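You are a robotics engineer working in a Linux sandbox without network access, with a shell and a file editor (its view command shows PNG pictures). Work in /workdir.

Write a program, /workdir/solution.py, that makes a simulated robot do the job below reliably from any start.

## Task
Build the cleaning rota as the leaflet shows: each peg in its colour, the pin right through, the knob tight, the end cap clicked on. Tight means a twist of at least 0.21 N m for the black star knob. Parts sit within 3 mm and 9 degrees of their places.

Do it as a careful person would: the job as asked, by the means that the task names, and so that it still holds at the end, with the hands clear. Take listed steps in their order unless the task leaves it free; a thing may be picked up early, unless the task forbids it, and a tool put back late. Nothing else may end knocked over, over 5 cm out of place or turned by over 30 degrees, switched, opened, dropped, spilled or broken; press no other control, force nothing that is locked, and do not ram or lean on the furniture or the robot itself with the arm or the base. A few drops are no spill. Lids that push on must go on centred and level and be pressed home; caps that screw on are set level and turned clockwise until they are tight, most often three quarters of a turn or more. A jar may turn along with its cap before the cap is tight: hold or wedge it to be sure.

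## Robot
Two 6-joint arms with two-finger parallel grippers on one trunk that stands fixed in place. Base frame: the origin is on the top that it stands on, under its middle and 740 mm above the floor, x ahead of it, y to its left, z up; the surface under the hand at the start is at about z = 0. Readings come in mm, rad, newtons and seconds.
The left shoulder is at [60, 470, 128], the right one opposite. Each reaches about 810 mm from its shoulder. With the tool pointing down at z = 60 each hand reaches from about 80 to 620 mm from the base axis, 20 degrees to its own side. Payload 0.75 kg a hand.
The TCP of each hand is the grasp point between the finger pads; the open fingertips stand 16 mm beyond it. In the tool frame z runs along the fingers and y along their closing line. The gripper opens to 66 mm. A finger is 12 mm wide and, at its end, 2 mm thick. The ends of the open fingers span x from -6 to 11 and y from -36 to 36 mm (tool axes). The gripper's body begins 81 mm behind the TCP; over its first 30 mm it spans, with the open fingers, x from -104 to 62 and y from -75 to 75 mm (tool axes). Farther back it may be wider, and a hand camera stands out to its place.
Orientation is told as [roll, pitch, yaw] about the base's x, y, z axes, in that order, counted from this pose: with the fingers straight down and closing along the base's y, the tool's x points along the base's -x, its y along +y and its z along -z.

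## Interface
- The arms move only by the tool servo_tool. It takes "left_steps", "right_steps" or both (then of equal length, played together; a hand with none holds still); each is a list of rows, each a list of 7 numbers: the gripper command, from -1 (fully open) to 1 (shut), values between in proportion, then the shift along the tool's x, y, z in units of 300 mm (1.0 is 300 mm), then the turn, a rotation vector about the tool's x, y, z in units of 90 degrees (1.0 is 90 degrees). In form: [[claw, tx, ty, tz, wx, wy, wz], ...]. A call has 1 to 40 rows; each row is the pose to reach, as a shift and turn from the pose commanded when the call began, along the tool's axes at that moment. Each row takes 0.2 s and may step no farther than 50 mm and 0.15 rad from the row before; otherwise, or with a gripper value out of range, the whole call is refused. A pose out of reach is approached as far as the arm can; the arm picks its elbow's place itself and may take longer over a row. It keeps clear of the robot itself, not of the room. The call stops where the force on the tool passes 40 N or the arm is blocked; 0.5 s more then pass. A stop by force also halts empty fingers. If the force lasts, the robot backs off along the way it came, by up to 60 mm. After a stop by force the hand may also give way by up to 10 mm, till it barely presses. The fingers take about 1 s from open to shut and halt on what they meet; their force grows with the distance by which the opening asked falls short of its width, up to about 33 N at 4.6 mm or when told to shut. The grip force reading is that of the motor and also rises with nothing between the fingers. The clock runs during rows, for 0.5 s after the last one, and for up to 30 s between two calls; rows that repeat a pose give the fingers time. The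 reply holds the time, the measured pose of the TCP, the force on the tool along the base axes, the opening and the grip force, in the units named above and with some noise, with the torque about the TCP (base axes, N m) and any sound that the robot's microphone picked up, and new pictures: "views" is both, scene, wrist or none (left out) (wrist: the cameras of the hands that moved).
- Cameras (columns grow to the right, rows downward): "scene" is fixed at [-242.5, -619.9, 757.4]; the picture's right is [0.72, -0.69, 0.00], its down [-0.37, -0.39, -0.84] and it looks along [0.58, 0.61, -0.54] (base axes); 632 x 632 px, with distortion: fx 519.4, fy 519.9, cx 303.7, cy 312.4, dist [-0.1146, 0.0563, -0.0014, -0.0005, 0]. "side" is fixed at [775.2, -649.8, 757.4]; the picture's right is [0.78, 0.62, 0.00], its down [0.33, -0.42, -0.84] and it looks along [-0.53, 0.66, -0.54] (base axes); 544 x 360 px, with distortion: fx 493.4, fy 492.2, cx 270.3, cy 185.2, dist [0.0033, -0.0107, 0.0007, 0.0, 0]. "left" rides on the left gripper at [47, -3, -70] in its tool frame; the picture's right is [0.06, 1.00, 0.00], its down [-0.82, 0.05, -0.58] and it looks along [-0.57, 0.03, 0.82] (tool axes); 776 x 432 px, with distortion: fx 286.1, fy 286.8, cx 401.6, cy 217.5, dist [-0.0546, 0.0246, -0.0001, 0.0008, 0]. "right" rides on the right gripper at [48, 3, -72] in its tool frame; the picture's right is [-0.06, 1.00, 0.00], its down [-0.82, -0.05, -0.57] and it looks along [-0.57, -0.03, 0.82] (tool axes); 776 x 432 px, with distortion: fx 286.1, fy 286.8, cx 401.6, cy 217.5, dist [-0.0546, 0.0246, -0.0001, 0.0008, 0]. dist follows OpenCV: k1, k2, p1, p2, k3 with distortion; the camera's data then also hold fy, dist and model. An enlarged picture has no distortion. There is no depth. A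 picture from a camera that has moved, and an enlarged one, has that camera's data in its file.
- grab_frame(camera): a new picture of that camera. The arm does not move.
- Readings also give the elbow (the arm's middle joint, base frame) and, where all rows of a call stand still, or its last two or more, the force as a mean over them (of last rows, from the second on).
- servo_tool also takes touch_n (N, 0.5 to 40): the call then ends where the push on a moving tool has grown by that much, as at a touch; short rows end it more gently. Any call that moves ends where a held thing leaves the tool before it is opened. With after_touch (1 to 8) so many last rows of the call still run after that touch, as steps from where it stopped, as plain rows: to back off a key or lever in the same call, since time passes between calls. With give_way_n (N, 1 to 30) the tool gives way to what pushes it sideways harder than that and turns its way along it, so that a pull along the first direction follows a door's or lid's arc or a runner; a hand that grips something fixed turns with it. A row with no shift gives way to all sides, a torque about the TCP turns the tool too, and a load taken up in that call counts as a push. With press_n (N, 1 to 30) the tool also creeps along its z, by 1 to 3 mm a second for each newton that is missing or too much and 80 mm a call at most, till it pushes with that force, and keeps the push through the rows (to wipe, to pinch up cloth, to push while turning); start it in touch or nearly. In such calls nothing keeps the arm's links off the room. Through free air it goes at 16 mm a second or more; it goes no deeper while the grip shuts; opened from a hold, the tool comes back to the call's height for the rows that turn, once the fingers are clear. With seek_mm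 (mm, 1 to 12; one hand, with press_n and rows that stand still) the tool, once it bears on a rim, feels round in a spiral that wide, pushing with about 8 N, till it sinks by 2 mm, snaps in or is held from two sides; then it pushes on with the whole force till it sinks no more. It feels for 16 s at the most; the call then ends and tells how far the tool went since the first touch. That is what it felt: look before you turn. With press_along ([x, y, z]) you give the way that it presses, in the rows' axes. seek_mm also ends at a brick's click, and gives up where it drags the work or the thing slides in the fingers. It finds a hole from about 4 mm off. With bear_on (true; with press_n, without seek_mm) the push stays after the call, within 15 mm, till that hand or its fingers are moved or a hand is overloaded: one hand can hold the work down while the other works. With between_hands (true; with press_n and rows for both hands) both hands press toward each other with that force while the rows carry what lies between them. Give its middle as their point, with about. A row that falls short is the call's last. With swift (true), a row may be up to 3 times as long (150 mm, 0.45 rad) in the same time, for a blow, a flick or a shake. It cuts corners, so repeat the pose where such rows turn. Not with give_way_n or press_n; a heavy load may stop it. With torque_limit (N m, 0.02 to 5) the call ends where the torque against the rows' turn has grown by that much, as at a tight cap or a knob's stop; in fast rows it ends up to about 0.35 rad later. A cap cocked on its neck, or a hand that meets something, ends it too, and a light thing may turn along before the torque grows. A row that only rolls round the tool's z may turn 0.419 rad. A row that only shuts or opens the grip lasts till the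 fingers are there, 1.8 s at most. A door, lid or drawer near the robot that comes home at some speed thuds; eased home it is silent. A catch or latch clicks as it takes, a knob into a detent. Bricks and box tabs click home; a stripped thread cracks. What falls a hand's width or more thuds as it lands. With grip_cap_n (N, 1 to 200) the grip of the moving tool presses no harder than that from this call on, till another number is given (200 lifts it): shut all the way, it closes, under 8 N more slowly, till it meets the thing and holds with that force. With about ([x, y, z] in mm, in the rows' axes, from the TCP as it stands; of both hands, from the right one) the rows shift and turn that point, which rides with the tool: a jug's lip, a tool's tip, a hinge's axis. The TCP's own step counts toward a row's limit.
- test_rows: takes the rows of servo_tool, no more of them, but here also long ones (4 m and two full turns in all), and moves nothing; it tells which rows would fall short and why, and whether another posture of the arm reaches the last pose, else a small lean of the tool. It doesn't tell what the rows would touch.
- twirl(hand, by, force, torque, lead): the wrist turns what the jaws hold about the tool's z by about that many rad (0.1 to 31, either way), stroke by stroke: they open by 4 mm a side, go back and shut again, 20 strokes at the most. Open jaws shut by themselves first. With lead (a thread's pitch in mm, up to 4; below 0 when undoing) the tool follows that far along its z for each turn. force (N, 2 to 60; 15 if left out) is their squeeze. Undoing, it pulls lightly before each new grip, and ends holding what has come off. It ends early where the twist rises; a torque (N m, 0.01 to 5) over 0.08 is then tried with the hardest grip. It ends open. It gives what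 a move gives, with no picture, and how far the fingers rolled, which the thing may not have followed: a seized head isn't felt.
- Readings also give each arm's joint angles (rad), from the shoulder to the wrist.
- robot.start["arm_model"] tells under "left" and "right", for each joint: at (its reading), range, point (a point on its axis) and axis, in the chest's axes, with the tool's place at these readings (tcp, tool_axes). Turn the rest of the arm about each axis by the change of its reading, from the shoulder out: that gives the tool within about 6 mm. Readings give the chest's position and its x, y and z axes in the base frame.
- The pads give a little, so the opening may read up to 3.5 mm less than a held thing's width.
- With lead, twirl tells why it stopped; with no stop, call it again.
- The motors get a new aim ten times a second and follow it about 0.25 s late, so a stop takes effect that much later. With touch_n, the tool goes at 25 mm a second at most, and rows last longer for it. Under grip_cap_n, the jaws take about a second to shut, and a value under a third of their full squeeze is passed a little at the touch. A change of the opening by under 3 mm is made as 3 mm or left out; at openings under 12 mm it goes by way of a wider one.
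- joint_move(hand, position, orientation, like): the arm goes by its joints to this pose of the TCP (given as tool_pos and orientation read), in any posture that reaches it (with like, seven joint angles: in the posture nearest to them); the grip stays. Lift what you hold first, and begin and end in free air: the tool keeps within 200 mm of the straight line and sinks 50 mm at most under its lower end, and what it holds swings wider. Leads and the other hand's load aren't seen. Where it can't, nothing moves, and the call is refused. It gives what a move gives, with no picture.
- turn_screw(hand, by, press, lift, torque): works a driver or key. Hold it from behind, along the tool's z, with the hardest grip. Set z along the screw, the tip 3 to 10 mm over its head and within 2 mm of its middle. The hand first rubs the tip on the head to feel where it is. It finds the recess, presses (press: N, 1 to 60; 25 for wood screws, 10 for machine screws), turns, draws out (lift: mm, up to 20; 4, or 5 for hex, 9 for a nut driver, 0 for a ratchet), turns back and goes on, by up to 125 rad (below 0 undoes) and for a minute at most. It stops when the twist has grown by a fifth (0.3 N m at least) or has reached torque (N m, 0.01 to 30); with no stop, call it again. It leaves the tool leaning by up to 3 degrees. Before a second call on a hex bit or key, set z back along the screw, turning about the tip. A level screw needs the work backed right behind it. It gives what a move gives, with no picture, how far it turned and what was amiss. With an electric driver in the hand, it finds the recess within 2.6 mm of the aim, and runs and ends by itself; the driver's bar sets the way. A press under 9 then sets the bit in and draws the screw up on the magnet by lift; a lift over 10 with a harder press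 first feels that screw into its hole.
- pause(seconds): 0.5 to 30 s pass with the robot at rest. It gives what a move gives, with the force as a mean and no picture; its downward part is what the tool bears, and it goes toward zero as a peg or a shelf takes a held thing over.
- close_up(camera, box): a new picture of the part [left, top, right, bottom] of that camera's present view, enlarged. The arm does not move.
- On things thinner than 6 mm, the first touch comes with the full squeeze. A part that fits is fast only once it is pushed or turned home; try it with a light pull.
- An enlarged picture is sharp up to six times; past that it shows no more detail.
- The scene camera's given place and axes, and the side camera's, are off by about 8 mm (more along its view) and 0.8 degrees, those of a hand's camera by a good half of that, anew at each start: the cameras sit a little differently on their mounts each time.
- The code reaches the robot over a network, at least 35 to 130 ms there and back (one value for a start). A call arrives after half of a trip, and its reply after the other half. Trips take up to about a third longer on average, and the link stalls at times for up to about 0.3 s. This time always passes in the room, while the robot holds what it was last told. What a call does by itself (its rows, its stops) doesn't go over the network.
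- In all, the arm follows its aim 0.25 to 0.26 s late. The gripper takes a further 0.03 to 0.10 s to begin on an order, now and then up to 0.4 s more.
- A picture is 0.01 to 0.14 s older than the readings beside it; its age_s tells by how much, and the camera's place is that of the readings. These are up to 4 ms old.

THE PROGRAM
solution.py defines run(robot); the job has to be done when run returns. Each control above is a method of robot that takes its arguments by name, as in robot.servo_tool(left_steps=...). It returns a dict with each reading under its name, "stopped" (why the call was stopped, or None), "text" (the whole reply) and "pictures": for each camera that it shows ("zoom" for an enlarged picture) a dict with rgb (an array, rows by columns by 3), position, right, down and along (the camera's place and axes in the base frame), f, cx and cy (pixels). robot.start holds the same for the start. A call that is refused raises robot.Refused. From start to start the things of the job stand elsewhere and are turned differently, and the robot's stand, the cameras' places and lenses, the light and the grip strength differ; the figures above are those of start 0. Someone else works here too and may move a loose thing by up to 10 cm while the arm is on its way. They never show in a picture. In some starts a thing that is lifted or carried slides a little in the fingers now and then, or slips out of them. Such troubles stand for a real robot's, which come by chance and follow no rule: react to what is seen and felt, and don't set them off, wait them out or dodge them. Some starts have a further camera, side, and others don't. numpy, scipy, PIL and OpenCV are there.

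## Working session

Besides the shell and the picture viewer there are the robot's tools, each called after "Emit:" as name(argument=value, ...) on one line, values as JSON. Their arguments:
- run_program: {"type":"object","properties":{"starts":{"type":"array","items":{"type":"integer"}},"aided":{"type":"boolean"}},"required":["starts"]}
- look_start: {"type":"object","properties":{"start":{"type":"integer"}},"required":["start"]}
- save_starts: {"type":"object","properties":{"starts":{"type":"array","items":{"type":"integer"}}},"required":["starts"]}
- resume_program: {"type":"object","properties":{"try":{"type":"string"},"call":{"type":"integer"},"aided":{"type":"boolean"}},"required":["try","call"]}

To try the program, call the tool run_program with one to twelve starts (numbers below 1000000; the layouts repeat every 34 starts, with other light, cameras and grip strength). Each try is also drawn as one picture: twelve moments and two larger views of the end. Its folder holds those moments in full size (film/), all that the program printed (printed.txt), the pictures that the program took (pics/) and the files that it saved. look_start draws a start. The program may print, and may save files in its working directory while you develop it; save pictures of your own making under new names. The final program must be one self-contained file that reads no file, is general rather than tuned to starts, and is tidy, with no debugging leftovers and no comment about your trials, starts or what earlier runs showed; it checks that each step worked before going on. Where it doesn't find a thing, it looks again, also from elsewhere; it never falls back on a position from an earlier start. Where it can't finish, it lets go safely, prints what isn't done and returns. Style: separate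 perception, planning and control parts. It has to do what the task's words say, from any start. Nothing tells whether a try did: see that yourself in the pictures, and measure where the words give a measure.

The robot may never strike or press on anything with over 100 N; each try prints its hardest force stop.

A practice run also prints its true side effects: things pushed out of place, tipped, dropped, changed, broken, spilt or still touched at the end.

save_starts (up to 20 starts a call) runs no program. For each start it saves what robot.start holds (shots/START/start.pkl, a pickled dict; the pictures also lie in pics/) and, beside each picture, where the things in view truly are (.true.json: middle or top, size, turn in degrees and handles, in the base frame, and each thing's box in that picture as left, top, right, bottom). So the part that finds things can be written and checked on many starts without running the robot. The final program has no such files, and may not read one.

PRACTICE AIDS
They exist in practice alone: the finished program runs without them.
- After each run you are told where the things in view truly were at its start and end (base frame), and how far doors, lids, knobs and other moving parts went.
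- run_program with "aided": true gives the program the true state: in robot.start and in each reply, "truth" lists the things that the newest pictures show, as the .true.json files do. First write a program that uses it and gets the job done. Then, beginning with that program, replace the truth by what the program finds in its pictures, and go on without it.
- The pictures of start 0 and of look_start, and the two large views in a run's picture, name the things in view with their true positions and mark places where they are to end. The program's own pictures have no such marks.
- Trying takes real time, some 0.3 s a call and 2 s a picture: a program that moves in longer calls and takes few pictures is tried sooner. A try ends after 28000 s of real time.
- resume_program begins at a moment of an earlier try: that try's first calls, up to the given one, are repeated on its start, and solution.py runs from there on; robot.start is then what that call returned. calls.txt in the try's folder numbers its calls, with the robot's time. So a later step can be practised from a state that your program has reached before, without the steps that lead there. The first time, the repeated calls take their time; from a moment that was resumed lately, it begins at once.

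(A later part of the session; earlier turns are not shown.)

```bash
cd /workdir && cat src/30_views.py src/35_colour.py src/40_fit.py
```

```text
# ======================================================================================
# Perception: hand cameras and their calibration
# ======================================================================================

class HandModel:
    """Where a hand and its camera truly are for given joint readings."""

    SPREAD = np.r_[np.radians([1, 0.5, 0.5, 2.5, 1.5, 2.5]), np.radians([0, 0.02, 0.05, 0.1, 0.1, 0]),
                   3, 3, 6, np.radians([0.35, 0.35, 0.35]), 2, 2, 1, np.radians([0.4, 0.4, 0])]

    def __init__(self, chain, mount):
        self.chain, self.given_mount = chain, mount
        self.adjust(np.zeros(len(self.SPREAD)))

    def adjust(self, errors):
        """Takes the errors of joints, sag, camera mount and arm base, in units of SPREAD."""
        self.errors = errors
        self.offset, self.sag, shift, turn, slide, lean = np.split(errors * self.SPREAD, [6, 12, 15, 18, 21])
        self.mount = self.given_mount @ pose(shift, rot_of(turn))
        self.base = turned(pose(slide), rot_of(lean), self.chain.shoulder)

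    def tool(self, angles):
        return self.base @ self.chain.forward(angles + self.offset + self.sag * self.chain.load(angles))

    def camera(self, angles):
        return self.tool(angles) @ self.mount

    def as_read(self, shift):
        """A true shift, in the axes that the readings are given in."""
        return shift @ self.base[:3, :3] @ rot(2, self.offset[0])

    def solve(self, tool):
        angles = self.chain.solve(inverse(self.base) @ tool) - self.offset
        return angles - self.sag * self.chain.load(angles)


class View:
    """One undistorted picture of a hand's camera, with the readings it was taken at."""

    def __init__(self, picture, hand, read, opening):
        self.hand, self.read, self.opening = hand, read, opening
        self.focal = np.array([picture["f"], picture.get("fy", picture["f"])])
        self.centre = np.array([picture["cx"], picture["cy"]]) - 0.5
        self.rgb = np.ascontiguousarray(picture["rgb"], np.uint8)
        self.size = np.array(self.rgb.shape[1::-1])
        if picture.get("dist") is not None:
            lens = np.vstack([np.c_[np.diag(self.focal), self.centre], UP])
            maps = cv2.initUndistortRectifyMap(lens, np.array(picture["dist"], float), None, lens,
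                                               tuple(self.size), cv2.CV_32FC1)
            self.rgb = cv2.remap(self.rgb, *maps, cv2.INTER_CUBIC, borderMode=cv2.BORDER_REPLICATE)
        self.locate()

    def locate(self):
        self.tool = self.hand.tool(self.read)
        self.camera = self.tool @ self.hand.mount
        self.eye = self.camera[:3, 3]
        fingers = self.cover(apply(self.tool, finger_pieces(self.opening)))
        self.free = cv2.dilate(fingers, None, iterations=int(2 + self.focal[0] / 200)) == 0
        self.free[[0, 1, -2, -1]] = self.free[:, [0, 1, -2, -1]] = False

    def cover(self, pieces):
        """The mask of the pixels that show these convex pieces."""
        mask = np.zeros(self.rgb.shape[:2], np.uint8)
        for corners in pieces:
            cv2.fillConvexPoly(mask, cv2.convexHull(np.rint(self.project(corners)).astype(np.int32)), 1)
        return mask

    def specks(self):
        """Rays, sizes and descriptors of the small marks in the picture."""
        sift = cv2.SIFT_create(900, contrastThreshold=0.025, enable_precise_upscale=True)
        keys, marks = sift.detectAndCompute(cv2.cvtColor(self.rgb, cv2.COLOR_RGB2GRAY),
                                            self.free.astype(np.uint8))
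        spots = np.array([(*key.pt, key.size) for key in keys]).reshape(-1, 3)
        small = spots[:, 2] < 10
        rays = self.local_rays(spots[small, :2])
        return rays, spots[small, 2] * rays[:, 2] ** 1.5, unit(np.sqrt(marks[small])) if keys else None

    def edges(self):
        """For each pixel, its edge's doubled direction, scaled up to 127 by how plain the edge is."""
        tones = np.log(cv2.GaussianBlur(self.rgb.astype(np.float32), (0, 0), 0.7) + 30)
        tones += tones - tones.mean(2, keepdims=True)
        dx, dy = (cv2.Sobel(tones, -1, *order, scale=1 / 8) for order in ((1, 0), (0, 1)))
        doubled = np.dstack([(dx * dx - dy * dy).sum(2), (2 * dx * dy).sum(2)])
        size = length(doubled)
        return (127 * doubled / (cv2.dilate(size, None) * 0.3 + size * 0.7 + 0.05 ** 2)[..., None]).astype(np.int8)

    def labels(self):
        return name_colours(self.rgb, self.hand.table)

    def shows(self, middle, radius):
        """About how much of a ball is in the picture and clear of the fingers."""
        around = middle + radius * np.vstack([np.zeros(3), np.eye(3), -np.eye(3)]) * 0.7
        return (read_at(self.free, self.project(around)) & (self.depth(around) > 30)).mean()

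    def depth(self, points):
        return (points - self.eye) @ self.camera[:3, 2]

    def project(self, points):
        local = (points - self.eye) @ self.camera[:3, :3]
        return local[..., :2] / np.maximum(local[..., 2:], 5.0) * self.focal + self.centre

    def local_rays(self, pixels):
        flat = (pixels - self.centre) / self.focal
        return unit(np.concatenate([flat, np.ones(flat.shape[:-1] + (1,))], -1))

    def at_height(self, pixels, z):
        rays = self.local_rays(pixels) @ self.camera[:3, :3].T
        return self.eye + rays * (z - self.eye[2]) / np.minimum(rays[..., 2:], -0.05)


class Ties:
    """Pairs of rays from two views that show the same speck of texture."""

    def __init__(self, views):
        self.views = views
        specks = [(k, *view.specks) for k, view in enumerate(views) if len(view.specks[0]) > 10]
        found = []
        for (a, rays_a, sizes_a, marks_a), (b, rays_b, sizes_b, marks_b) in itertools.combinations(specks, 2):
            if 30 < length(views[a].eye - views[b].eye) < 600:
                gap = 1 - marks_a @ marks_b.T
                best, (first, second) = gap.argmin(1), np.partition(gap, 1, axis=1)[:, :2].T
                good = (first < 0.55 * second) & (gap.argmin(0)[best] == np.arange(len(best)))
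                found.append((np.tile([a, b], (good.sum(), 1)),
                              np.stack([rays_a[good], rays_b[best[good]]], 1),
                              sizes_a[good] / sizes_b[best[good]]))
        self.which, self.rays, self.growth = map(np.concatenate, zip(*found))

    def cameras(self):
        return np.array([view.hand.camera(view.read) for view in self.views])

    def cross(self, cameras):
        """Where each pair of rays meets, by which angle they miss, how well they fix the
        point's height (rad per mm) and whether the point is believable."""
        eyes = cameras[self.which, :3, 3]
        a, b = np.einsum("nkij,nkj->kni", cameras[self.which, :3, :3], self.rays)
        base, normal = eyes[:, 1] - eyes[:, 0], np.cross(a, b)
        off_a, off_b = np.cross(base, a), np.cross(base, b)
        miss = (base * normal).sum(1) / np.hypot(length(off_a), length(off_b))
        far_a, far_b = ((off * normal).sum(1) / (normal ** 2).sum(1) for off in (off_b, off_a))
        points = (eyes.sum(1) + far_a[:, None] * a + far_b[:, None] * b) / 2
        sound = ((np.minimum(far_a, far_b) > 100) & (np.maximum(far_a, far_b) < 900) & (points[:, 2] > -80)
                 & (abs(np.log(abs(self.growth * far_a / far_b))) < 0.55))
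        return points, miss, length(normal) / np.hypot(far_a, far_b), sound


def calibrate(hands, views, board=None):
    """Fits the hand models so that all views agree with each other and with the height of the
    board's sheet. Returns the points that the views share."""
    ties, nudge = Ties(views), 1e-3

    def cross(errors):
        for hand, share in zip(hands, np.split(errors, len(hands))):
            hand.adjust(share)
        return ties.cross(ties.cameras())

    errors = np.concatenate([hand.errors for hand in hands])
    for scale in np.geomspace(0.05 if board is None else 0.004, 0.001, 7):
        points, miss, grip, sound = cross(errors)
        level = sound & (abs(points[:, 2] - BOARD_TOP) < 8) & (board is not None)
        if board is not None:
            level &= (abs(apply(inverse(board), points)[:, :2]) < 105).all(1)
        tries = [cross(errors + step) for step in nudge * np.eye(len(errors) + 1)[:, 1:]]
        tries = np.array([np.r_[t[1][sound], (grip * (t[0][:, 2] - BOARD_TOP))[level]] for t in tries])
        slopes, change = (tries[1:] - tries[0]) / nudge, 0 * errors
        for _ in range(12):
            weighted = slopes * 0.2 * scale ** 2 / (scale ** 2 + (tries[0] + change @ slopes) ** 2) ** 2
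            change = -np.linalg.solve(weighted @ slopes.T + np.eye(len(errors)), weighted @ tries[0] + errors)
        errors = errors + change
    points, miss, grip, sound = cross(errors)
    for view in views:
        view.locate()
    return points[sound & (abs(miss) < 0.0015) & (grip > 3e-4)]

# ======================================================================================
# Perception: colours
# ======================================================================================

PAINTS = COLOURS + ["grey", "table", "wood", "teal", "cream", "steel", "ink", None]
# How much a pixel that is named by one paint speaks for another; plain paints show as mere edges.
ALIKE = {"white": {"grey": 0.8}, "black": {"grey": 0.6}, "cream": {"white": 1, "grey": 0.8},
         "steel": {"white": 1, "grey": 1, "black": 0.7, "wood": 0.4}, "orange": {"wood": 0.3}, "wood": {"orange": 0.6},
         "teal": {"blue": 0.5, "black": 0.6}}
LIKENESS = np.array([[ALIKE.get(a, {}).get(b, a == b) for b in PAINTS] for a in PAINTS], np.float32)
PLAIN = np.array([paint in ("ink", None) for paint in PAINTS])
SHADE = np.array([{"ink": 1, "cream": -1}.get(paint, 0) for paint in PAINTS])


def name_colours(rgb, table):
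    """The paint of each pixel, judged against the colour that the table has for this camera."""
    balance = (np.array([0.915, 1.0, 0.885]) / table).astype(np.float32)
    red, green, blue = cv2.split(cv2.GaussianBlur(rgb * balance, (0, 0), 0.8))
    light = (red + green + blue) / 3
    warm, sunny = (red - green) / (light + 0.15), ((red + green) / 2 - blue) / (light + 0.15)
    depth, hue = cv2.cartToPolar(warm, sunny, angleInDegrees=True)
    faded = light / (light + 0.15)
    rules = [("white", rgb.min(2) > 235),
             ("table", (np.hypot(warm + 0.1 * faded, 0.7 * (sunny - 0.09 * faded)) < 0.055 * faded) & (light > 0.22)),
             ("black", (depth < 0.18) & (light < 0.55)),
             ("grey", (depth < 0.18) & (light < 0.95)),
             ("white", depth < 0.18),
             ("red", ((hue < 40) | (hue > 345)) & (depth > 0.3)),
             ("orange", (hue < 64) & (depth > 0.72)),
             ("yellow", (hue > 70) & (hue < 115) & (depth > 0.48)),
             ("wood", (hue < 115) | (hue > 345)),
             ("green", hue < 190), ("teal", hue < 233), ("blue", hue < 272)]
    return np.select([rule for _, rule in rules], [PAINTS.index(paint) for paint, _ in rules],
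                     PAINTS.index("purple")).astype(np.uint8)


def table_colour(views):
    """The commonest colour where these views meet the table."""
    pixels, colours = np.mgrid[4:views[0].size[0]:8, 4:views[0].size[1]:8].reshape(2, -1).T, []
    for view in views:
        x, y, _ = view.at_height(pixels, 0).T
        on_table = (x > 0) & (x < 480) & (y > -380) & (y < 750) & read_at(view.free, pixels)
        colours.append(read_at(cv2.blur(view.rgb, (5, 5)), pixels[on_table]))
    colours = np.vstack(colours).astype(float)
    colours = colours[(colours.min(1) > 50) & (colours.max(1) < 245)]
    tints = np.log(colours[:, ::2] / colours[:, 1:2])
    greenish = tints.sum(1) < np.percentile(tints.sum(1), 50)
    for reach in (0.1, 0.06, 0.04):
        greenish = length(tints - np.median(tints[greenish], 0)) < reach
    return np.median(colours[greenish], 0)


def read_at(image, pixels):
    """The image's values at the nearest pixels."""
    column, row = np.moveaxis(np.rint(pixels).astype(int), -1, 0)
    return image[row.clip(0, image.shape[0] - 1), column.clip(0, image.shape[1] - 1)]


# ======================================================================================
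# Perception: fitting a shape's edges to views
# ======================================================================================

class Outline:
    """Points along those edges of a shape that a view can show, with their outward normals."""

    def __init__(self, shape, place, view, screens=()):
        spacing = 3 * length(apply(place, shape.middle) - view.eye) / view.focal[0]
        points, tangents, paints = shape.rims(place, view.project, spacing)
        seen = read_at(view.free, view.project(points)) & (view.depth(points) > 30)
        seen[seen] = ~shape.hides(place, view.eye, points[seen], -0.2)
        for thing in screens:
            seen[seen] = ~thing.shape.hides(thing.place, view.eye, points[seen], 1.0)
        self.view, self.points, self.paints, self.share = view, points[seen], paints[seen], seen.mean()
        along = unit(view.project(self.points + 0.1 * unit(tangents[seen])) - view.project(self.points))
        self.normals = along[:, ::-1] * [-1, 1]

    def support(self, points):
        """From 0 to 1: how well the picture shows the right edge at each of the moved points."""
        pixels, (nx, ny) = self.view.project(points), self.normals.T
        edge = (read_at(self.view.edges, pixels) * np.c_[nx * nx - ny * ny, 2 * nx * ny]).sum(-1).clip(0) / 127
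        return (0.25 + 0.75 * edge) * (0.25 + 0.75 * self.painted(pixels))

    def painted(self, pixels):
        inside, outside = (LIKENESS[self.paints, read_at(self.view.labels, pixels + step * self.normals)]
                           for step in (-2.0, 2.5))
        return (inside - outside).clip(0) + PLAIN[self.paints]

    def offsets(self, reach):
        """How far out along its normal each edge shows in the picture, and how surely."""
        steps = np.arange(-reach - 0.5, reach + 0.6, 0.5)
        pixels = self.view.project(self.points) + steps[:, None, None] * self.normals
        across = self.normals[:, ::-1] * [-1, 1]
        profile = np.mean([cv2.remap(self.view.rgb, (pixels + k * across).astype(np.float32), None,
                                     cv2.INTER_CUBIC) for k in (-1, 0, 1)], 0)
        slope = 2 * ndimage.gaussian_filter1d(profile, 1.3, 0, 1, mode="nearest") / (profile.mean((0, 2))[:, None] + 30)
        strength = length(slope) * (slope.sum(-1) * SHADE[self.paints] >= 0)
        low, peak, high = strength[:-2], strength[1:-1], strength[2:]
        merit = ((peak > low) & (peak >= high)) * peak ** 2 / (peak ** 2 + 0.06 ** 2) \
            * (0.3 + 0.7 * self.painted(pixels[1:-1]))
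        best = (merit * np.exp(-(steps[1:-1, None] / reach) ** 2)).argmax(0), np.arange(len(self.points))
        fine = 0.25 * (high - low)[best] / np.maximum((2 * peak - low - high)[best], 1e-6)
        return steps[1:-1][best[0]] + fine.clip(-0.5, 0.5), merit[best]


class Fit:
    """Moves a shape from a guessed place to where it best matches some views. The spread tells
    how far it may shift along, and turn about, the given axes through its middle."""

    def __init__(self, shape, place, views, spread, axes=np.eye(3), screens=()):
        self.shape, self.guess, self.screens = shape, place, screens
        self.spread = np.r_[spread[:3], np.radians(spread[3:])]
        self.frame, self.twist = pose(apply(place, shape.middle), axes), np.zeros(6)
        merits = [view.shows(self.frame[:3, 3], shape.radius) / length(view.eye - self.frame[:3, 3]) for view in views]
        self.views = [views[k] for k in np.argsort(merits)[-7:]]

    def placed(self, twist):
        twist = twist * self.spread
        move = pose(twist[..., :3], Rotation.from_rotvec(twist[..., 3:]).as_matrix())
        return self.frame @ move @ inverse(self.frame) @ self.guess

    @property
    def place(self):
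        return self.placed(self.twist)

    def outlines(self):
        outlines = [Outline(self.shape, self.place, view, self.screens) for view in self.views]
        return [outline for outline in outlines if len(outline.points) > 5]

    def search(self, tries=400):
        chance = np.random.default_rng(0)
        for width in (1.0, 0.4, 0.15):
            twists = self.twist + width * np.vstack([np.zeros(6), chance.normal(size=(tries, 6))])
            moves, total = self.placed(twists) @ inverse(self.place), np.zeros(len(twists))
            for outline in self.outlines():
                total += outline.support(outline.points @ moves[:, :3, :3].transpose(0, 2, 1)
                                         + moves[:, None, :3, 3]).sum(1)
            self.twist = twists[total.argmax()] * (self.spread > 0)
        return self

    def refine(self):
        for reach in (3.5, 2.5, 2.0):
            moves = self.placed(self.twist + 1e-3 * np.eye(6)) @ inverse(self.place)
            slopes, offsets, merits = [np.zeros((0, 7))], [[]], [[]]
            for outline in self.outlines():
                pixels = outline.view.project(outline.points)
                shifts = [outline.view.project(apply(move, outline.points)) - pixels for move in moves]
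                # The last unknown is by how much blur and glare swell all the edges.
                slopes.append(np.c_[1e3 * (shifts * outline.normals).sum(-1).T, np.full(len(pixels), 0.2)])
                offset, merit = outline.offsets(reach)
                offsets.append(offset)
                merits.append(merit)
            slopes, offsets, merits = map(np.concatenate, (slopes, offsets, merits))
            change = np.zeros(7)
            for scale in (reach / 2, reach / 3, 0.6, 0.6):
                weighted = slopes.T * 3 * merits / (1 + ((offsets - slopes @ change) / scale) ** 2) ** 1.5
                change = np.linalg.solve(weighted @ slopes + np.eye(7), weighted @ offsets - np.r_[self.twist, 0])
            self.twist = self.twist + change[:6]
        outlines = self.outlines()
        self.seen = sum(outline.share for outline in outlines)
        self.score = sum(o.share * o.support(o.points).mean() for o in outlines) / (self.seen + 0.02)
        return self
```

```bash
cd /workdir && cat src/45_votes.py src/50_scene.py src/60_plan.py
```

```text
# ======================================================================================
# Perception: searching the table
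# ======================================================================================

class Votes:
    """For each cell of the space just above the table, how many views see each paint there."""

    CORNER, CELL, SIZE = np.array([-120.0, -510.0, 0.0]), np.array([3.0, 3.0, 4.0]), (290, 470, 16)

    def __init__(self, views):
        self.views, self.counts = views, np.zeros((PAINTS.index("cream"), *self.SIZE), np.uint8)
        for view in views:
            labels = np.where(view.free, view.labels + 1, 0).astype(np.uint8)
            lens = np.vstack([np.c_[np.diag(view.focal), view.centre], UP]) @ view.camera[:3, :3].T
            near = length(self.spots(0) - view.eye) < 1.9 * view.eye[2]
            for level in range(self.SIZE[2]):
                corner = self.CORNER + level * self.CELL * UP - view.eye
                mapping = lens @ np.c_[np.diag(self.CELL)[:, [1, 0]], corner]
                seen = near * cv2.warpPerspective(labels, mapping, self.SIZE[1::-1],
                                                  flags=cv2.INTER_NEAREST | cv2.WARP_INVERSE_MAP)
                cells = np.nonzero(seen)
                self.counts[(seen[cells] - 1, *cells, level)] += 1
        self.total, self.shares = self.counts.sum(0, np.uint8), {}

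    def spots(self, z):
        return np.dstack([*np.indices(self.SIZE[:2]), np.zeros(self.SIZE[:2])]) * self.CELL + self.CORNER + z * UP

    def share(self, paint):
        if paint not in self.shares:
            votes = sum(weight * count for weight, count in zip(LIKENESS[PAINTS.index(paint)], self.counts) if weight)
            self.shares[paint] = (votes / (self.total + np.float32(0.7))).astype(np.float16)
        return self.shares[paint]

    def heights(self):
        """How high things may stand, given that no view sees the table through them."""
        return self.CELL[2] * np.cumprod((self.share("table") < 0.15) & (self.total > 0), 2, np.uint8).sum(2)

    @classmethod
    def cells(cls, points):
        return np.rint((points - cls.CORNER) / cls.CELL).astype(int)

    @classmethod
    def footprint(cls, pieces):
        mask = np.zeros(cls.SIZE[:2], np.uint8)
        for corners in pieces:
            cv2.fillConvexPoly(mask, cv2.convexHull(cls.cells(corners)[:, 1::-1].astype(np.int32)), 1)
        return mask > 0

    def guesses(self, shape, posture, ground):
        """The likeliest places of a shape in a posture, best first, as (merit, place). The ground
        gives the height of what it may rest on, and is NaN where it cannot be."""
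        inset = max(2.5, shape.radius / 20)
        points, tangents, paints = shape.rims(posture, lambda spots: spots[:, :2] * [1, -1], 2.5 * inset)
        points, inward, paints = (a[~PLAIN[paints]] for a in (points, unit(np.cross(UP, tangents)), paints))
        main = np.bincount(paints).argmax()
        spots = self.blots(PAINTS[main], points[paints == main], ground)
        even = np.ptp(length(points[paints == main, :2])) < 1 and shape.radius < 50
        yaws = np.linspace(0, 2 * np.pi, 1 if even else int(3 * shape.radius / inset), endpoint=False)
        merits, strides = np.zeros((len(spots), len(yaws)), np.float32), np.array(self.total.strides)
        starts = (self.cells(spots) @ strides)[:, None]
        for sign, step in ((1, inset), (-1, -1.6 * inset)):
            for probe, paint in zip(points + step * inward, paints):
                reach = self.cells(rot(2, yaws) @ probe + self.CORNER) @ strides
                merits += sign / len(points) * self.share(PAINTS[paint]).take(starts + reach, mode="clip")
        found = []
        while len(found) < 4 and merits.max(initial=0) > 0.05:
            spot, turn = np.unravel_index(merits.argmax(), merits.shape)
            found.append((merits[spot, turn], pose(spots[spot], rot(2, yaws[turn])) @ posture))
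            merits[np.outer(length(spots - spots[spot]) < shape.radius, np.cos(yaws - yaws[turn]) > -0.5)] = 0
        return found

    def blots(self, paint, rim, ground):
        """The spots on the ground over which the paint gathers in about the size of a rim."""
        spots, size = self.spots(np.nan_to_num(ground)[..., None]), length(rim[:, :2]).mean()
        level = self.cells(spots + rim[:, 2].mean() * UP)[..., 2:].clip(0, self.SIZE[2] - 1)
        blot = np.take_along_axis(self.share(paint), level, 2)[..., 0].astype(np.float32) * (ground >= 0)
        blot = ndimage.uniform_filter(ndimage.maximum_filter(blot, 3), int(size / 2)) * (ground >= 0)
        hopeful = (blot > 0.2) & (blot > 0.8 * ndimage.maximum_filter(blot, int(size / 2)))
        return spots[ndimage.binary_dilation(hopeful, iterations=2) & (ground >= 0)]

class Scene:
    """What is known of the things on the table."""

    def __init__(self, parts, shoulders):
        self.board, self.parts = Part("board", BOARD), parts
        self.holders = [Part("rack", RACK), Part("stand", STAND), Part("block", BLOCK)]
        self.fixed = [Thing(Shape([lathed([(48, 0), (48, 70)]), lathed([(32, 0), (32, 900)])]))]
        self.fixed += [Thing(Shape([lathed([(108, 0), (108, 25)], None, at)])) for at in shoulders]
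        self.clutter, self.bare, self.tidy = [], np.zeros(Votes.SIZE[:2]), np.ones(Votes.SIZE[:2])

    def things(self, *left_out):
        return [thing for thing in [self.board, *self.holders, *self.parts, *self.fixed]
                if thing.place is not None and thing not in left_out]

    def obstacles(self, *left_out):
        return self.things(*left_out) + self.clutter

    def grounds(self, part):
        """Maps of the height of what a part may rest on, each with how likely that is."""
        table, tops = self.bare.copy(), np.full_like(self.bare, np.nan)
        for thing in self.things(part):
            if thing.shape in (BOARD, DISC, RACK):
                corners = apply(thing.place, thing.shape.solids[0].corners)
                tops[Votes.footprint([corners])] = corners[:, 2].max()
        table[tops > 0] = np.nan
        return [(table, 1.0), (tops, 0.7)] if part in self.parts else [(table, 1.0)]

    def seats(self, part):
        """The places that holders have for a part."""
        return [holder.place @ pose(seat) for holder in self.holders
                if holder.place is not None and holder.name == part.holder for seat in SEATS[holder.name]]

    def sightings(self, part, votes):
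        """Fits of the part at its likeliest places."""
        others, top, guesses, fits = self.things(part), part.shape.solids[-1], [], []
        for (ground, odds), posture in itertools.product(self.grounds(part), part.postures):
            vacant = [guess for guess in votes.guesses(part.shape, posture, ground)
                      if is_vacant(Thing(part.shape, guess[1]), others)]
            guesses += [(odds * merit * 0.85 ** rank, odds, place) for rank, (merit, place) in enumerate(vacant)]
        guesses.sort(key=lambda guess: -guess[0])
        guesses = [guess[1:] for guess in guesses[:8] if guess[0] > 0.45 * guesses[0][0]]
        guesses += [(1.25, place) for place in self.seats(part)
                    if votes.share(top.paint)[tuple(votes.cells(apply(place, top.corners.mean(0))))] > 0.1]
        for odds, place in guesses:
            fits.append(Fit(part.shape, place, votes.views, [2.5, 2.5, 0.4, 0, 0, 250 / part.shape.radius],
                            screens=neighbours(place, others)).search(200).refine())
            fits[-1].score *= odds * min(self.tidy[tuple(votes.cells(fits[-1].frame[:3, 3])[:2])] / 0.85, 1)
        return fits

    def find(self, parts, votes, least):
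        """Gives each place to the part that matches it best. Returns whether all were found."""
        for part in parts:
            part.place = None
        fits = [(part, fit) for part in parts for fit in self.sightings(part, votes)]
        self.fits = fits
        for part, fit in sorted(fits, key=lambda pair: -pair[1].score):
            if part.place is None and fit.score > least and is_vacant(fit, self.things()):
                part.place, part.score = fit.place, fit.score
        return all(part.place is not None for part in parts)

    def take_stock(self, votes):
        rack, stand, block = self.holders
        small = [part for part in self.parts if part.shape is not DISC]
        self.find([self.board, rack] + [part for part in self.parts if part not in small], votes, 0.3)
        self.map_leaflets(votes)
        stand.shape = STAND_WITH_PLATE
        self.find([stand], votes, 0.25)
        stand.shape = STAND
        self.find([block], votes, 0.3)
        self.bare[ndimage.binary_dilation(self.covered(votes, 36), iterations=2)] = np.nan
        self.tidy = ndimage.uniform_filter(1.0 * ((votes.share("table")[..., 0] > 0.15) | self.footprints(6)), 25)
        self.find(small, votes, 0.2)
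        self.map_clutter(votes)

    def footprints(self, margin):
        covered = Votes.footprint([apply(thing.place, thing.shape.corners) for thing in self.things()])
        return ndimage.binary_dilation(covered, np.ones((3, 3)), int(margin / Votes.CELL[0]))

    def covered(self, votes, width):
        """Where unknown things of at least this width hide the table."""
        cells = int(width / Votes.CELL[0])
        return ndimage.binary_opening((votes.heights() > 0) & ~self.footprints(6), np.ones((cells, cells)))

    def map_leaflets(self, votes):
        """Whatever covers the table broadly up to its far edge is taken as a sheet leaning away."""
        broad = self.covered(votes, 51)
        spots = votes.spots(0)
        far = spots[:, 0, 0] < 660
        behind = np.cumprod(broad[far][::-1], 0)[::-1]
        patches, count = ndimage.label(behind * ~behind[spots[far, 0, 0] < 430].any(0))
        for patch in range(1, count + 1):
            foot = rim_of(spots[far][patches == patch], 2)
            self.fixed.append(Thing(Shape([Solid(np.vstack([foot, foot + [173, 0, 300]]))])))
        self.bare[Votes.footprint([thing.shape.corners for thing in self.fixed])] = np.nan

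    def map_clutter(self, votes):
        heights, spots = votes.heights(), votes.spots(0)
        patches = ndimage.label(ndimage.binary_opening((heights > 6) & ~self.footprints(6), np.ones((3, 3))))[0]
        strange = np.isin(patches, patches[~self.footprints(21)]) & (patches > 0) & (spots[..., 0] > 0)
        tiles = (patches * 1e4 + spots[..., :2] // 120 @ [100, 1])[strange]
        self.clutter = [Thing(Shape([prism(rim_of(spots[strange][tiles == tile], 2),
                                           np.percentile(heights[strange][tiles == tile], 80))]))
                        for tile in np.unique(tiles)]


def rim_of(spots, margin):
    """A coarse convex outline round some spots on the table."""
    grown = (spots[:, None] + oblong(-margin, margin, -margin, margin, 0)).reshape(-1, 3)
    rim = cv2.approxPolyDP(cv2.convexHull(grown[:, :2].astype(np.float32)), 1.5, True)[:, 0]
    return np.c_[rim, np.zeros(len(rim))]


def is_vacant(thing, others):
    return clearance(others, apply(thing.place, thing.shape.solids[-1].corners.mean(0)), 5.0) > 2.5


def neighbours(place, things):
    return [thing for thing in things if length(thing.middle - place[:3, 3]) < thing.shape.radius + 110]

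# ======================================================================================
# Planning
# ======================================================================================

@functools.cache
def gripper_balls():
    """Balls that cover the shut gripper: x, y, z, radius, and the side that they open to."""
    balls = [(-55, 0, -112, 24, 0), (-84, 0, -108, 26, 0), (47, 0, -76, 19, 0), (33, 0, -92, 18, 0)]
    balls += [(x, y, -88, 17, 0) for x in (-21, -4, 12) for y in np.linspace(-66, 66, 9)]
    for piece, spacing in zip(finger_pieces(0), [3, 6, 9, 10, 10, 10] * 2):
        balls += [(*point, (spacing - 3) / 3, np.sign(point[1])) for point in Solid(piece).skin(spacing)]
    return np.array(balls)


class Body:
    """An arm with its fingers at some opening, and what it holds, among obstacles."""

    def __init__(self, hand, opening, obstacles, load=None):
        self.hand, self.obstacles, balls = hand, obstacles, gripper_balls()
        self.centres = balls[:, :3] + np.outer(balls[:, 4], [0, opening / 2, 0])
        self.radii = balls[:, 3]
        if load is not None:
            skin = apply(load.place, load.shape.skin)
            self.centres, self.radii = np.vstack([self.centres, skin]), np.r_[self.radii, np.zeros(len(skin))]

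    def reaches(self, angles):
        chain = self.hand.chain
        return (((angles > chain.low + 0.08) & (angles < chain.high - 0.08)).all(-1)
                & (abs(angles[..., 3]) < 2.0) & (angles[..., 4] > 0.3) & (chain.stretch(angles) < 0.985))

    def gap(self, angles, limit=20.0):
        """For each set of joint angles, the least gap to any obstacle, and the least to the table."""
        chain = self.hand.chain
        elbow, wrist, _, _ = chain.skeleton(angles + self.hand.offset)
        tool = self.hand.tool(angles)
        links = [np.linspace(*ends, 6, axis=1) for ends in (((chain.shoulder + elbow) / 2, elbow), (elbow, wrist),
                                                            (wrist, tool[:, :3, 3] - 135 * tool[:, :3, 2]))]
        centres = np.hstack([self.centres @ tool[:, :3, :3].transpose(0, 2, 1) + tool[:, None, :3, 3], *links])
        radii = np.r_[self.radii, np.full(18, 40)]
        gaps = [(clearance(self.obstacles, centres[:, some], limit + radii[some].max()) - radii[some]).min(1)
                for some in (radii < 5, radii >= 5)]
        return np.minimum(*gaps), (centres[..., 2] - radii).min(1)

    def strain(self, angles):
        """How awkward each posture is."""
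        return (0.1 * (angles[..., 3] / 1.2) ** 2 + 0.1 * (angles[..., 5] / 2.2) ** 4 + 0.03 / angles[..., 4] ** 2
                + 0.3 * ((self.hand.chain.stretch(angles) - 0.9).clip(0) / 0.07) ** 2)

    def rate(self, tools, rise):
        """The cost of working at each pose and coming to it from above; infinite where that fails."""
        costs, angles = np.full(tools.shape[:-2], np.inf), self.hand.solve(tools)
        above = self.hand.solve(shifted(tools, rise * UP))
        lean = np.arccos(np.clip(-tools[..., 2, 2], -1, 1))
        slant = np.arccos(tools[..., 2, :3] @ unit(self.hand.mount[:3, 3] - PAD))
        able = self.reaches(angles) & self.reaches(above) & (abs(above - angles) < 1).all(-1) & (lean < 1.1)
        able[able] = (tools[able][:, 2, :3] @ self.centres.T + tools[able][:, 2, 3:] - self.radii).min(1) > 0.2
        if able.any():
            gap = self.gap(angles[able], 12.0)[0]
            costs[able] = (self.strain(angles[able]) + 0.5 * lean[able] ** 2 + 2 * (slant[able] - 0.7).clip(0) ** 2
                           + np.where(gap > 0.3, 3 / (1 + gap.clip(0)) ** 1.5, np.inf))
        return costs

    def ladder(self, angles):
        """Postures that lead from this one upward, and then inward to a tucked one."""
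        chain, rungs = self.hand.chain, [angles]
        tool = chain.forward(angles)
        inward = unit((chain.shoulder - tool[:3, 3]) * [1, 1, 0]) * (chain.stretch(angles) > 0.6)
        for rise, retreat in ((25, 0), (60, 0), (100, 25), (160, 70)):
            rung = chain.solve(shifted(tool, rise * UP + retreat * inward))
            if self.reaches(rung) and abs(rung - rungs[-1]).max() < 1:
                rungs.append(rung)
        return rungs + [np.r_[angles[0], -0.25, 1.8, 0, 1.6, angles[5]]]

    def route(self, start, goal):
        """The cheapest joint waypoints from one posture to another, or None if all are blocked."""
        def cost(a, b, pace):
            far = length(np.subtract(*self.hand.chain.forward([a, b])[:, :3, 3])) + 60 * length(b - a)
            gap = np.minimum(*self.gap(np.linspace(a, b, int(far / pace) + 3)[1:], 30.0))
            return far * (1 + 0.03 * ((30 - gap).clip(0) ** 2).mean()) + 1e6 * (gap.min() < pace - 16)

        ups, downs = self.ladder(start), self.ladder(goal)
        climbs = [np.cumsum([0] + [cost(a, b, 14) for a, b in zip(rungs, rungs[1:])]) for rungs in (ups, downs)]
        best, route = 1e6, None
        for i, j in sorted(np.ndindex(len(ups), len(downs)), key=sum):
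            total = climbs[0][i] + climbs[1][j]
            if total < best and (total := total + cost(ups[i], downs[j], 20)) < best:
                best, route = total, ups[1:i + 1] + downs[j::-1]
        return route


def grips_of(part):
    """Poses of the tool in the part's frame. Those in a column differ only by the part's symmetry."""
    pitch = np.radians([angle for angle in PITCHES if abs(angle) <= part.pitch])
    spots = part.hold + np.outer(5 * (abs(np.cos(pitch)) + abs(np.sin(pitch))), UP)
    turns = rot(2, np.radians(part.yaws or np.arange(0, 360, 15)))[:, None] @ TOOL_DOWN @ rot(1, pitch)
    grips = pose(spots - turns @ PAD, turns)
    return grips.reshape(1, -1, 4, 4) if part.yaws else grips


PITCHES = [0] + [sign * angle for angle in (15, 28, 37, 45, 53, 90, 127, 135, 143) for sign in (1, -1)]
FINGER_ROOM = 9.0


@dataclasses.dataclass
class Transfer:
    """One arm takes a part with a grip and brings it to a place; None is its place on the board."""
    hand: HandModel
    grip: np.ndarray
    place: np.ndarray


def levelled(part, place):
    """The same place of a round part, spun so that its x axis is level."""
    if part.yaws or abs(place[2, 2]) > 0.98:
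        return place
    across = unit(np.cross(UP, place[:3, 2]))
    return pose(place[:3, 3], np.c_[across, np.cross(place[:3, 2], across), place[:3, 2]])


def rests(part, hands, obstacles):
    """Free places on the table where a part can be put down to be taken anew."""
    spots = np.mgrid[40:480:15, -200:620:15, 12:13].reshape(3, -1).T.astype(float)
    room = clearance(obstacles, spots, 90.0)
    far = [abs(length((spots - hand.chain.shoulder)[:, :2]) - 380) for hand in hands]
    chosen = []
    for reach in (far[0], far[1], *[np.maximum(*far)] * 4):
        merit = room - 0.5 * (reach - 120).clip(0) - 1e3 * (room < part.shape.radius + 5)
        for spot in chosen:
            merit -= 1e3 * (length(spots - spot) < 70)
        if merit.max() > -200:
            chosen.append(spots[merit.argmax()] * [1, 1, 0])
    postures = [posture for tilt, posture in zip(part.tilts, part.postures) if tilt == 0 or 80 < tilt <= part.pitch - 45]
    return [pose(spot, rot(2, yaw)) @ posture for spot in chosen for posture in postures
            for yaw in np.radians(np.arange(0, 360, 360 if posture[2, 2] > 0.9 and not part.yaws else 30))]


def plan_transfer(part, goal, hands, obstacles):
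    """The first move of the cheapest way to bring a part to its goal, or None if there is none."""
    grips = grips_of(part)
    bodies = [Body(hand, part.width + FINGER_ROOM, obstacles) for hand in hands]

    def rate(place, rise=45):
        return np.array([body.rate(levelled(part, place) @ grips, rise) for body in bodies])

    taking, fitting = rate(part.place), rate(shifted(goal, part.drop * UP), part.entry - part.drop + 25).min(1)
    ways = [(fitting, None)]
    if (taking.min(1) + fitting).min() > 1.3:
        places = rests(part, hands, obstacles)
        resting = np.array([rate(place).min(1) for place in places])
        onward = 1 + (resting + fitting).min((1, 2))
        onward = np.minimum(onward, 1 + ((resting[:, None] + resting).min((2, 3)) + onward).min(1))
        ways += [(cost + rest, place) for cost, rest, place in zip(resting, onward, places)]
    costs = np.array([taking + cost[:, None] for cost, _ in ways])
    way, hand, *grip = np.unravel_index(costs.argmin(), costs.shape)
    if np.isinf(costs.min()):
        return None
    transfer = Transfer(hands[hand], inverse(part.place) @ levelled(part, part.place) @ grips[tuple(grip)], ways[way][1])
    transfer.cost = costs.min()
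    return transfer


# Postures from which the hands' cameras cover the table with much overlap: bearing from the shoulder,
# distance, lean outward, lean sideways and roll of the tool (degrees and mm).
STATIONS = {
    "left": [(30, 250, 0, 0, 70), (45, 200, -15, 0, 0), (25, 360, 5, 0, 0), (15, 380, 15, 15, -70),
             (0, 300, -10, -15, 0), (-15, 390, 15, 0, 0), (-20, 240, 0, 0, -80), (-50, 200, -20, 0, 0),
             (-40, 400, 0, -15, 80), (-45, 500, 25, 0, 0), (-55, 340, -10, 15, 0), (-60, 470, 15, 0, 0),
             (-65, 430, 0, 0, -70), (-85, 300, -15, 0, 0), (-85, 420, 0, 0, 70)],
    "right": [(20, 380, 15, 0, 0), (30, 260, 0, 0, 70), (45, 220, -15, 0, 0), (42, 480, 25, 0, 0),
              (45, 400, 0, 15, -70), (55, 360, -10, -15, 0), (65, 430, 0, 0, 70), (80, 300, -15, 0, 0),
              (85, 400, 0, 0, -70)]}
PARKED = np.array([0, -0.3, 1.75, 0, 1.7, 0])


def station(chain, bearing, distance, *turns):
    bearing, lean, sideways, roll = np.radians([bearing, *turns])
    return chain.solve(pose(chain.shoulder * [1, 1, 0] + rot(2, bearing) @ [distance, 0, 255],
                            rot(2, bearing) @ rot(1, -lean) @ rot(0, sideways) @ rot(2, roll) @ TOOL_DOWN))


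def spins_of(part, place):
    """The poses that are as good as this one, given the part's symmetry."""
    return place @ pose((0, 0, 0), rot(2, np.radians(np.arange(0, 360, 360 if part.yaws else 7.5))))
```

```bash
cd /workdir && cat runs/009_start0/trace.txt | cut -c1-150 | sed -n '1,200p'; cat dev/tr.py dev/lib.py; ls runs/009_start0 | head -30
```

```text
51 found spacer 0.85 disc 0.70 pointer 0.59 pin 0.52 red peg 1.08 orange peg 0.66 yellow peg 1.06 green peg 0.79 blue peg 1.12 purple peg 0.80 black p
51 SPACER left 0.0 True t112 cpu31
54   sight spacer #1 s0.81 v1.00 [-0.6 0.3 0 0 0 0]
59   bring 3 [-0.2 1.5 -2.6]
60   shut 29.6 [1.6 0.6 3.1]
62   held #2 s0.50 v0.78 [-0.5 -0.1 0.7 0 -0.7 0] 29.6
65   held #3 s0.29 v0.78 [-0.2 0.1 0.6 0 0.1 0] 29.6
65   sight board #4 s0.81 v0.53 [0.2 -0.1 0.4 0 0 0]
65   aim [0.2 -0.1 0.4] tilt [1.4 -0.9 0.2]
70   bring 3 [-0.2 0.1 -0.3]
71   down 87.0 [0.6 0.6 87.7] [0.2 -0.4 5.6]
72   down 68.8 [-0.3 -0.3 68.7] [0.7 0.4 5.1]
73   down 50.5 [-0.2 0.1 49.9] [1.2 -1.3 4.7]
74   down 32.2 [0.5 -0.4 32.2] [0.6 -0.2 4.7]
75   down 14.0 [-0.2 0.5 14.3] [0.5 -0.5 4.5]
76   held #5 s0.29 v0.77 [-0.1 -0.1 0.1 -0.1 0.2 0] 29.6
79   sight spacer #6 s0.30 v0.76 [-0.4 0.6 -0.4 -0.5 -0.1 -0.1]
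79 DISC left 0.0 True t181 cpu32
81   sight disc #7 s0.89 v0.71 [-0.1 -0.5 0.3 0 0 0.1]
86   bring 3 [-0.2 -0.5 0.3]
87   shut 29.3 [-0.6 -0.1 0.3]
89   held #8 s0.88 v0.59 [0.0 -0.1 0.1 0 -0.3 0] 29.3
91   held #9 s0.85 v0.59 [0 0 0 0 0 0] 29.3
91   aim [0.0 0 0] tilt [-0.9 -0.7 0.2]
96   bring 3 [0.3 -0.7 0.2]
97   down 79.0 [0.6 0.4 80.2] [1.0 -0.9 3.3]
98   down 59.6 [-0.8 -0.9 59.7] [0.3 0.5 3.0]
99   down 40.2 [0.5 0 40.2] [0.5 -1.3 3.7]
100   down 20.9 [0.5 -0.4 21.3] [0.9 -0.1 4.4]
101   down 1.5 [0.5 0.1 0.9] [1.1 -0.1 3.7]
102   held #10 s0.80 v0.59 [0.0 0 0 0 0.1 0] 29.3
105   sight disc #11 s0.81 v0.83 [0 0.3 -0.1 -0.1 -0.1 -0.2]
105 POINTER left 15.0 True t218 cpu33
107   sight pointer #12 s0.90 v1.00 [-0.3 0.2 -0.1 0 0 -0.1]
110   bring 2 [-0.3 0.2 0.1]
111   shut 20.9 [0.3 0 0.6]
113   held #13 s0.90 v0.78 [-0.7 -0.2 1.2 0 -0.1 0] 20.9
115   held #14 s0.80 v0.78 [0.0 0 -0.3 0.2 0.8 0.2] 20.9
115   sight board #15 s0.80 v0.44 [-0.3 -0.1 -0.2 0.1 0 0]
115   aim [-0.3 -0.1 -0.2] tilt [-0.7 -0.6 0.5]
119   bring 3 [0.1 0.3 -0.1]
120   down 51.0 [0.6 -0.1 50.9] [-0.1 0.1 4.6]
121   down 34.3 [0.2 0.1 35.4] [1.3 0.5 4.5]
122   down 17.7 [0.1 -0.1 16.9] [1.2 -0.4 4.5]
123   down 1.0 [-0.5 0.2 0.8] [1.7 0.4 4.3]
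124   held #16 s0.75 v0.78 [0.2 0.1 -0.3 -0.1 0.3 -0.1] 20.9
127   sight pointer #17 s0.85 v0.82 [0.2 0 -0.2 0.4 -2.5 0.2]
128 PIN right -90.0 False t43 cpu35
131   sight pin #18 s0.36 v0.86 [-1.7 -0.9 -0.1 0 0 1.5]
135   bring 3 [-0.6 0.1 -0.4]
136   shut 14.4 [1.3 -0.8 0.8]
138   held #19 s0.40 v0.67 [-2.8 -0.6 2.7 -0.1 0.1 0.6] 14.4
140   held #20 s0.52 v0.68 [-0.1 -0.1 2.0 -0.1 -2.5 -0.1] 14.4
145   sight pin #21 s0.49 v0.85 [-3.9 -1.9 0 0 0 -1.4]
146 PIN left 53.0 True t252 cpu36
149   sight pin #22 s0.41 v0.83 [2.7 1.4 -0.1 0 0 0.5]
153   bring 3 [-0.4 -0.1 -0.7]
154   shut 14.4 [0.9 -1.0 1.0]
156   held #23 s0.59 v0.43 [-0.9 0.1 0.6 0.5 1.4 0.6] 14.4
159   held #24 s0.31 v0.46 [0.0 -0.1 0.9 -0.5 -1.4 -0.6] 14.4
159   sight disc #25 s0.71 v0.08 [-0.3 0.1 0.1 0 0 0]
159   aim [0.0 0.5 0.1] tilt [0.8 0.8 -0.4]
161   bring 1 [0.4 0 0.2]
162   down 38.0 [0.6 -0.3 38.7] [2.1 -0.1 4.1]
163   down 20.5 [0.7 -0.4 20.6] [1.1 -0.9 4.5]
164   down 3.0 [0.5 0.6 2.9] [0.5 -1.3 5.3]
165   held #26 s0.17 v0.44 [-0.1 0 0.9 -0.2 1.5 -0.2] 14.4
168   sight pin #27 s0.68 v0.29 [0.4 -0.1 -1.5 -0.4 1.3 -0.7]
168 RED PEG left 0.0 True t319 cpu37
171   sight red peg #28 s0.86 v0.45 [-0.5 0.6 -0.1 0 0 0]
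173   bring 1 [0.1 0.4 -0.2]
174   shut 19.4 [0.0 0.8 -0.1]
176   held #29 s0.72 v0.29 [-0.7 -0.1 1.4 -0.1 -3.1 0] 19.4
178   held #30 s0.51 v0.28 [-0.1 0 0.2 -0.3 -0.2 0] 19.4
178   sight disc #31 s0.61 v0.43 [0.2 0 -0.2 0 0 0.1]
178   aim [0.2 0.2 0.1] tilt [0.5 -0.1 0]
180   bring 1 [0 0.1 0.1]
181   down 10.0 [0.1 0 10.1] [2.4 -1.6 4.1]
182   down 1.5 [-0.1 0.2 1.1] [1.3 -0.9 4.7]
183   held #32 s0.42 v0.28 [-0.1 0.1 0.1 -0.2 0.2 0] 19.4
186   sight red peg #33 s0.45 v0.44 [-0.5 0.7 -2.3 -0.1 -1.3 0.2]
186 ORANGE PEG left 0.0 True t347 cpu38
188   sight orange peg #34 s0.65 v0.46 [-0.7 0.7 -0.1 0 0 0]
190   bring 1 [0.6 -0.1 -0.6]
191   shut 19.4 [-0.5 0 0.1]
193   held #35 s0.53 v0.28 [-0.6 0 1.1 0.3 -2.9 0] 19.4
195   held #36 s0.35 v0.28 [-0.2 -0.1 0.3 -0.1 -0.2 0] 19.4
195   sight disc #37 s0.74 v0.41 [-0.5 0.3 0.2 0 0 -0.1]
195   aim [-0.5 0.6 0.2] tilt [0.7 0.1 -0.1]
198   bring 2 [-0.1 0 0.6]
199   down 10.0 [0.3 0.3 9.2] [0.5 -1.1 4.3]
200   down 1.5 [0.1 0.3 1.6] [1.2 -1.1 4.8]
201   held #38 s0.23 v0.27 [-0.7 0 0.7 -0.1 -2.1 0] 19.4
204   sight orange peg #39 s0.50 v0.46 [0.7 -0.3 -1.0 1.0 -0.6 0.3]
204 YELLOW PEG left 0.0 True t371 cpu39
206   sight yellow peg #40 s0.87 v0.47 [-1.0 0.4 -0.1 0 0 0]
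210   bring 3 [0.3 -0.5 0.2]
211   shut 19.4 [-1.1 0.5 -0.1]
213   held #41 s0.72 v0.30 [-0.6 -0.1 1.1 0 -2.3 0.1] 19.4
215   held #42 s0.54 v0.29 [0 0 0.1 -0.3 -0.1 0] 19.4
215   sight disc #43 s0.74 v0.34 [-0.1 -0.7 -0.3 0 0.1 0.6]
215   aim [-0.1 -0.1 -0.1] tilt [0.6 0.4 -0.3]
220   bring 3 [0.1 -1.1 0.5]
221   down 10.0 [0.9 -0.6 10.6] [0.5 0.6 4.0]
222   down 1.5 [-0.6 -0.3 2.4] [0.9 -0.5 5.4]
223   held #44 s0.42 v0.29 [-0.1 -0.1 0.1 -0.1 -0.4 0] 19.4
226   sight yellow peg #45 s0.64 v0.46 [-0.1 0.4 -0.9 -0.5 0.1 0.3]
226 GREEN PEG left 15.0 True t400 cpu40
229   sight green peg #46 s0.85 v0.64 [0.1 -0.7 -0.1 0 0 0]
234   bring 3 [-0.3 0.2 1.6]
235   shut 19.4 [0.5 0.3 -1.4]
237   held #47 s0.85 v0.27 [-0.3 0 0.9 -0.5 -2.4 -0.1] 19.4
240   held #48 s0.54 v0.27 [0.1 -0.1 0 -0.2 0.2 -0.1] 19.4
240   sight disc #49 s0.80 v0.35 [0.1 0 0.5 0 0.1 -0.3]
240   aim [-0.3 0 0.3] tilt [0.9 0.9 -0.5]
244   bring 3 [-0.3 0 -0.4]
245   down 10.0 [-0.1 -0.1 10.6] [2.0 -1.2 6.1]
246   down 1.5 [0.3 -0.4 1.1] [0.3 -1.5 5.1]
247   held #50 s0.50 v0.28 [2.2 -0.1 -0.5 0.3 4.2 0] 19.4
250   sight green peg #51 s0.37 v0.50 [0.0 -0.2 -0.7 -0.3 0.3 0.3]
250 BLUE PEG left 15.0 True t439 cpu42
253   sight blue peg #52 s0.91 v0.48 [-1.5 0.8 0 0 0 0]
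258   bring 3 [-0.9 0.5 -1.1]
259   shut 19.4 [-0.4 0.9 1.5]
261   held #53 s0.73 v0.35 [-0.3 -0.2 0.3 0.3 -2.2 0.1] 19.4
264   held #54 s0.54 v0.31 [1.9 -0.2 0.1 0.1 3.7 0] 19.4
264   sight disc #55 s0.79 v0.40 [0.1 0 -0.1 0 0 0]
264   aim [-0.2 0 0.2] tilt [4.7 1.5 -0.5]
269   bring 3 [-0.1 0.9 0]
270   down 10.0 [1.4 0.5 10.9] [1.2 -0.1 4.5]
271   down 1.5 [0.3 0.4 1.1] [1.0 -0.2 5.0]
272   held #56 s0.44 v0.28 [-1.8 0.4 0 0 -1.8 0] 19.4
275   sight blue peg #57 s0.34 v0.50 [0.1 1.3 0.7 -0.8 -0.1 -0.9]
275 PURPLE PEG left 0.0 True t476 cpu43
278   sight purple peg #58 s0.15 v0.64 [5.7 -3.1 0 0 0 0]
278 CRASH Traceback (most recent call last):
  File "solution.py", line 1441, in run
    try: _run(LOG)
         ~~~~^^^^^
  File "solution.py", line 1372, in run
    builder.install(part)
    ~~~~~~~~~~~~~~~^^^^^^
  File "solution.py", line 1360, in install
    self.take(part, transfer.grip)
    ~~~~~~~~~^^^^^^^^^^^^^^^^^^^^^
  File "solution.py", line 1278, in take
    self.sight(part, [arm.look()], [2, 2, 0.2, 0, 0, 3 * (bool(part.yaws) or abs(part.place[2, 2]) < 0.9 or part.shape is DISC)], 0.2)
    ~~~~~~~~~~^^^^^^^^^^^^^^^^^^^^^^^^^^^^^^^^^^^^^^^^^^^^^^^^^^^^^^^^^^^^^^^^^^^^^^^^^^^^^^^^^^^^^^^^^^^^^^^^^^^^^^^^^^^^^^^^^^^^^^^^
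  File "solution.py", line 1271, in sight
    raise Setback(f"the {thing.name} is not where it should be")
<run_path>.Setback: the purple peg is not where it should be

278 END cpu 43 mem 350
import sys,pickle,numpy as np
L=pickle.load(open(f'/workdir/runs/{sys.argv[1]}/log.pkl','rb'));a,b=map(int,sys.argv[2].split('-'));last=None
for n,(name,kw,r,tag) in list(enumerate(L))[a:b+1]:
    h='right' if 'right_steps' in kw or kw.get('hand')=='right' else 'left'
    o=['%s %d %d %d y%d t%d'%(k,*t['centre'],t['yaw'],t['tilt']) for k in sys.argv[3:] for t in r.get('truth',[]) if k in t['name']]
    if o!=last or b-a<25: print(n,r.get(h+'_tool_pos'),r.get(h+'_ft_force'),r.get(h+'_width'),'|',' | '.join(o))
    last=o
import glob,os,sys,time
for f in sorted(glob.glob('/workdir/src/*.py')): exec(compile(open(f).read(),f,'exec'))
from common import *
np.set_printoptions(precision=2,suppress=True,linewidth=170)
def mkhands(d):
    H={}
    for h in ('left','right'):
        c=Chain(d['arm_model'][h],d['chest position'])
        q=c.read(d[h+'_joint angles'],d[h+'_tool_pos'],d[h+'_orientation']);p=d['pictures'][h]
        H[h]=HandModel(c,inverse(c.forward(q))@pose(p['position'],Rotation.from_matrix(np.c_[p['right'],p['down'],p['along']]).as_matrix()))
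    return H
def loadrun(run,tags=None):
    L=pickle.load(open(f'/workdir/runs/{run}/log.pkl','rb'));H=mkhands(L[0][2])
    files={c:sorted(glob.glob(f'/workdir/runs/{run}/pics/*_{c}.png'),key=lambda f:int(os.path.basename(f).split('_')[0])) for c in ('left','right','zoom','scene','side')}
    V=[];last=None
    for n,(name,kw,r,tag) in enumerate(L):
        if 'left_tool_pos' in r: last=r
        for c,p in r['pictures'].items():
            f=files[c].pop(0) if files[c] else None;h=kw['camera'] if c=='zoom' else c
            if f and h in H and (tags is None or tag in tags) and name!='start':
                q=H[h].chain.read(last[h+'_joint angles'],last[h+'_tool_pos'],last[h+'_orientation'])
                v=View(dict(p,rgb=np.array(Image.open(f))[...,:3]),H[h],q,last[h+'_width']);v.tag=tag;v.side=h;v.file=f;v.call=n;v.zoom=c=='zoom';V.append(v)
    return L,H,V
calls.txt
film
film.png
fits.pkl
log.pkl
pics
printed.txt
solution.py
state.pkl
trace.txt
```

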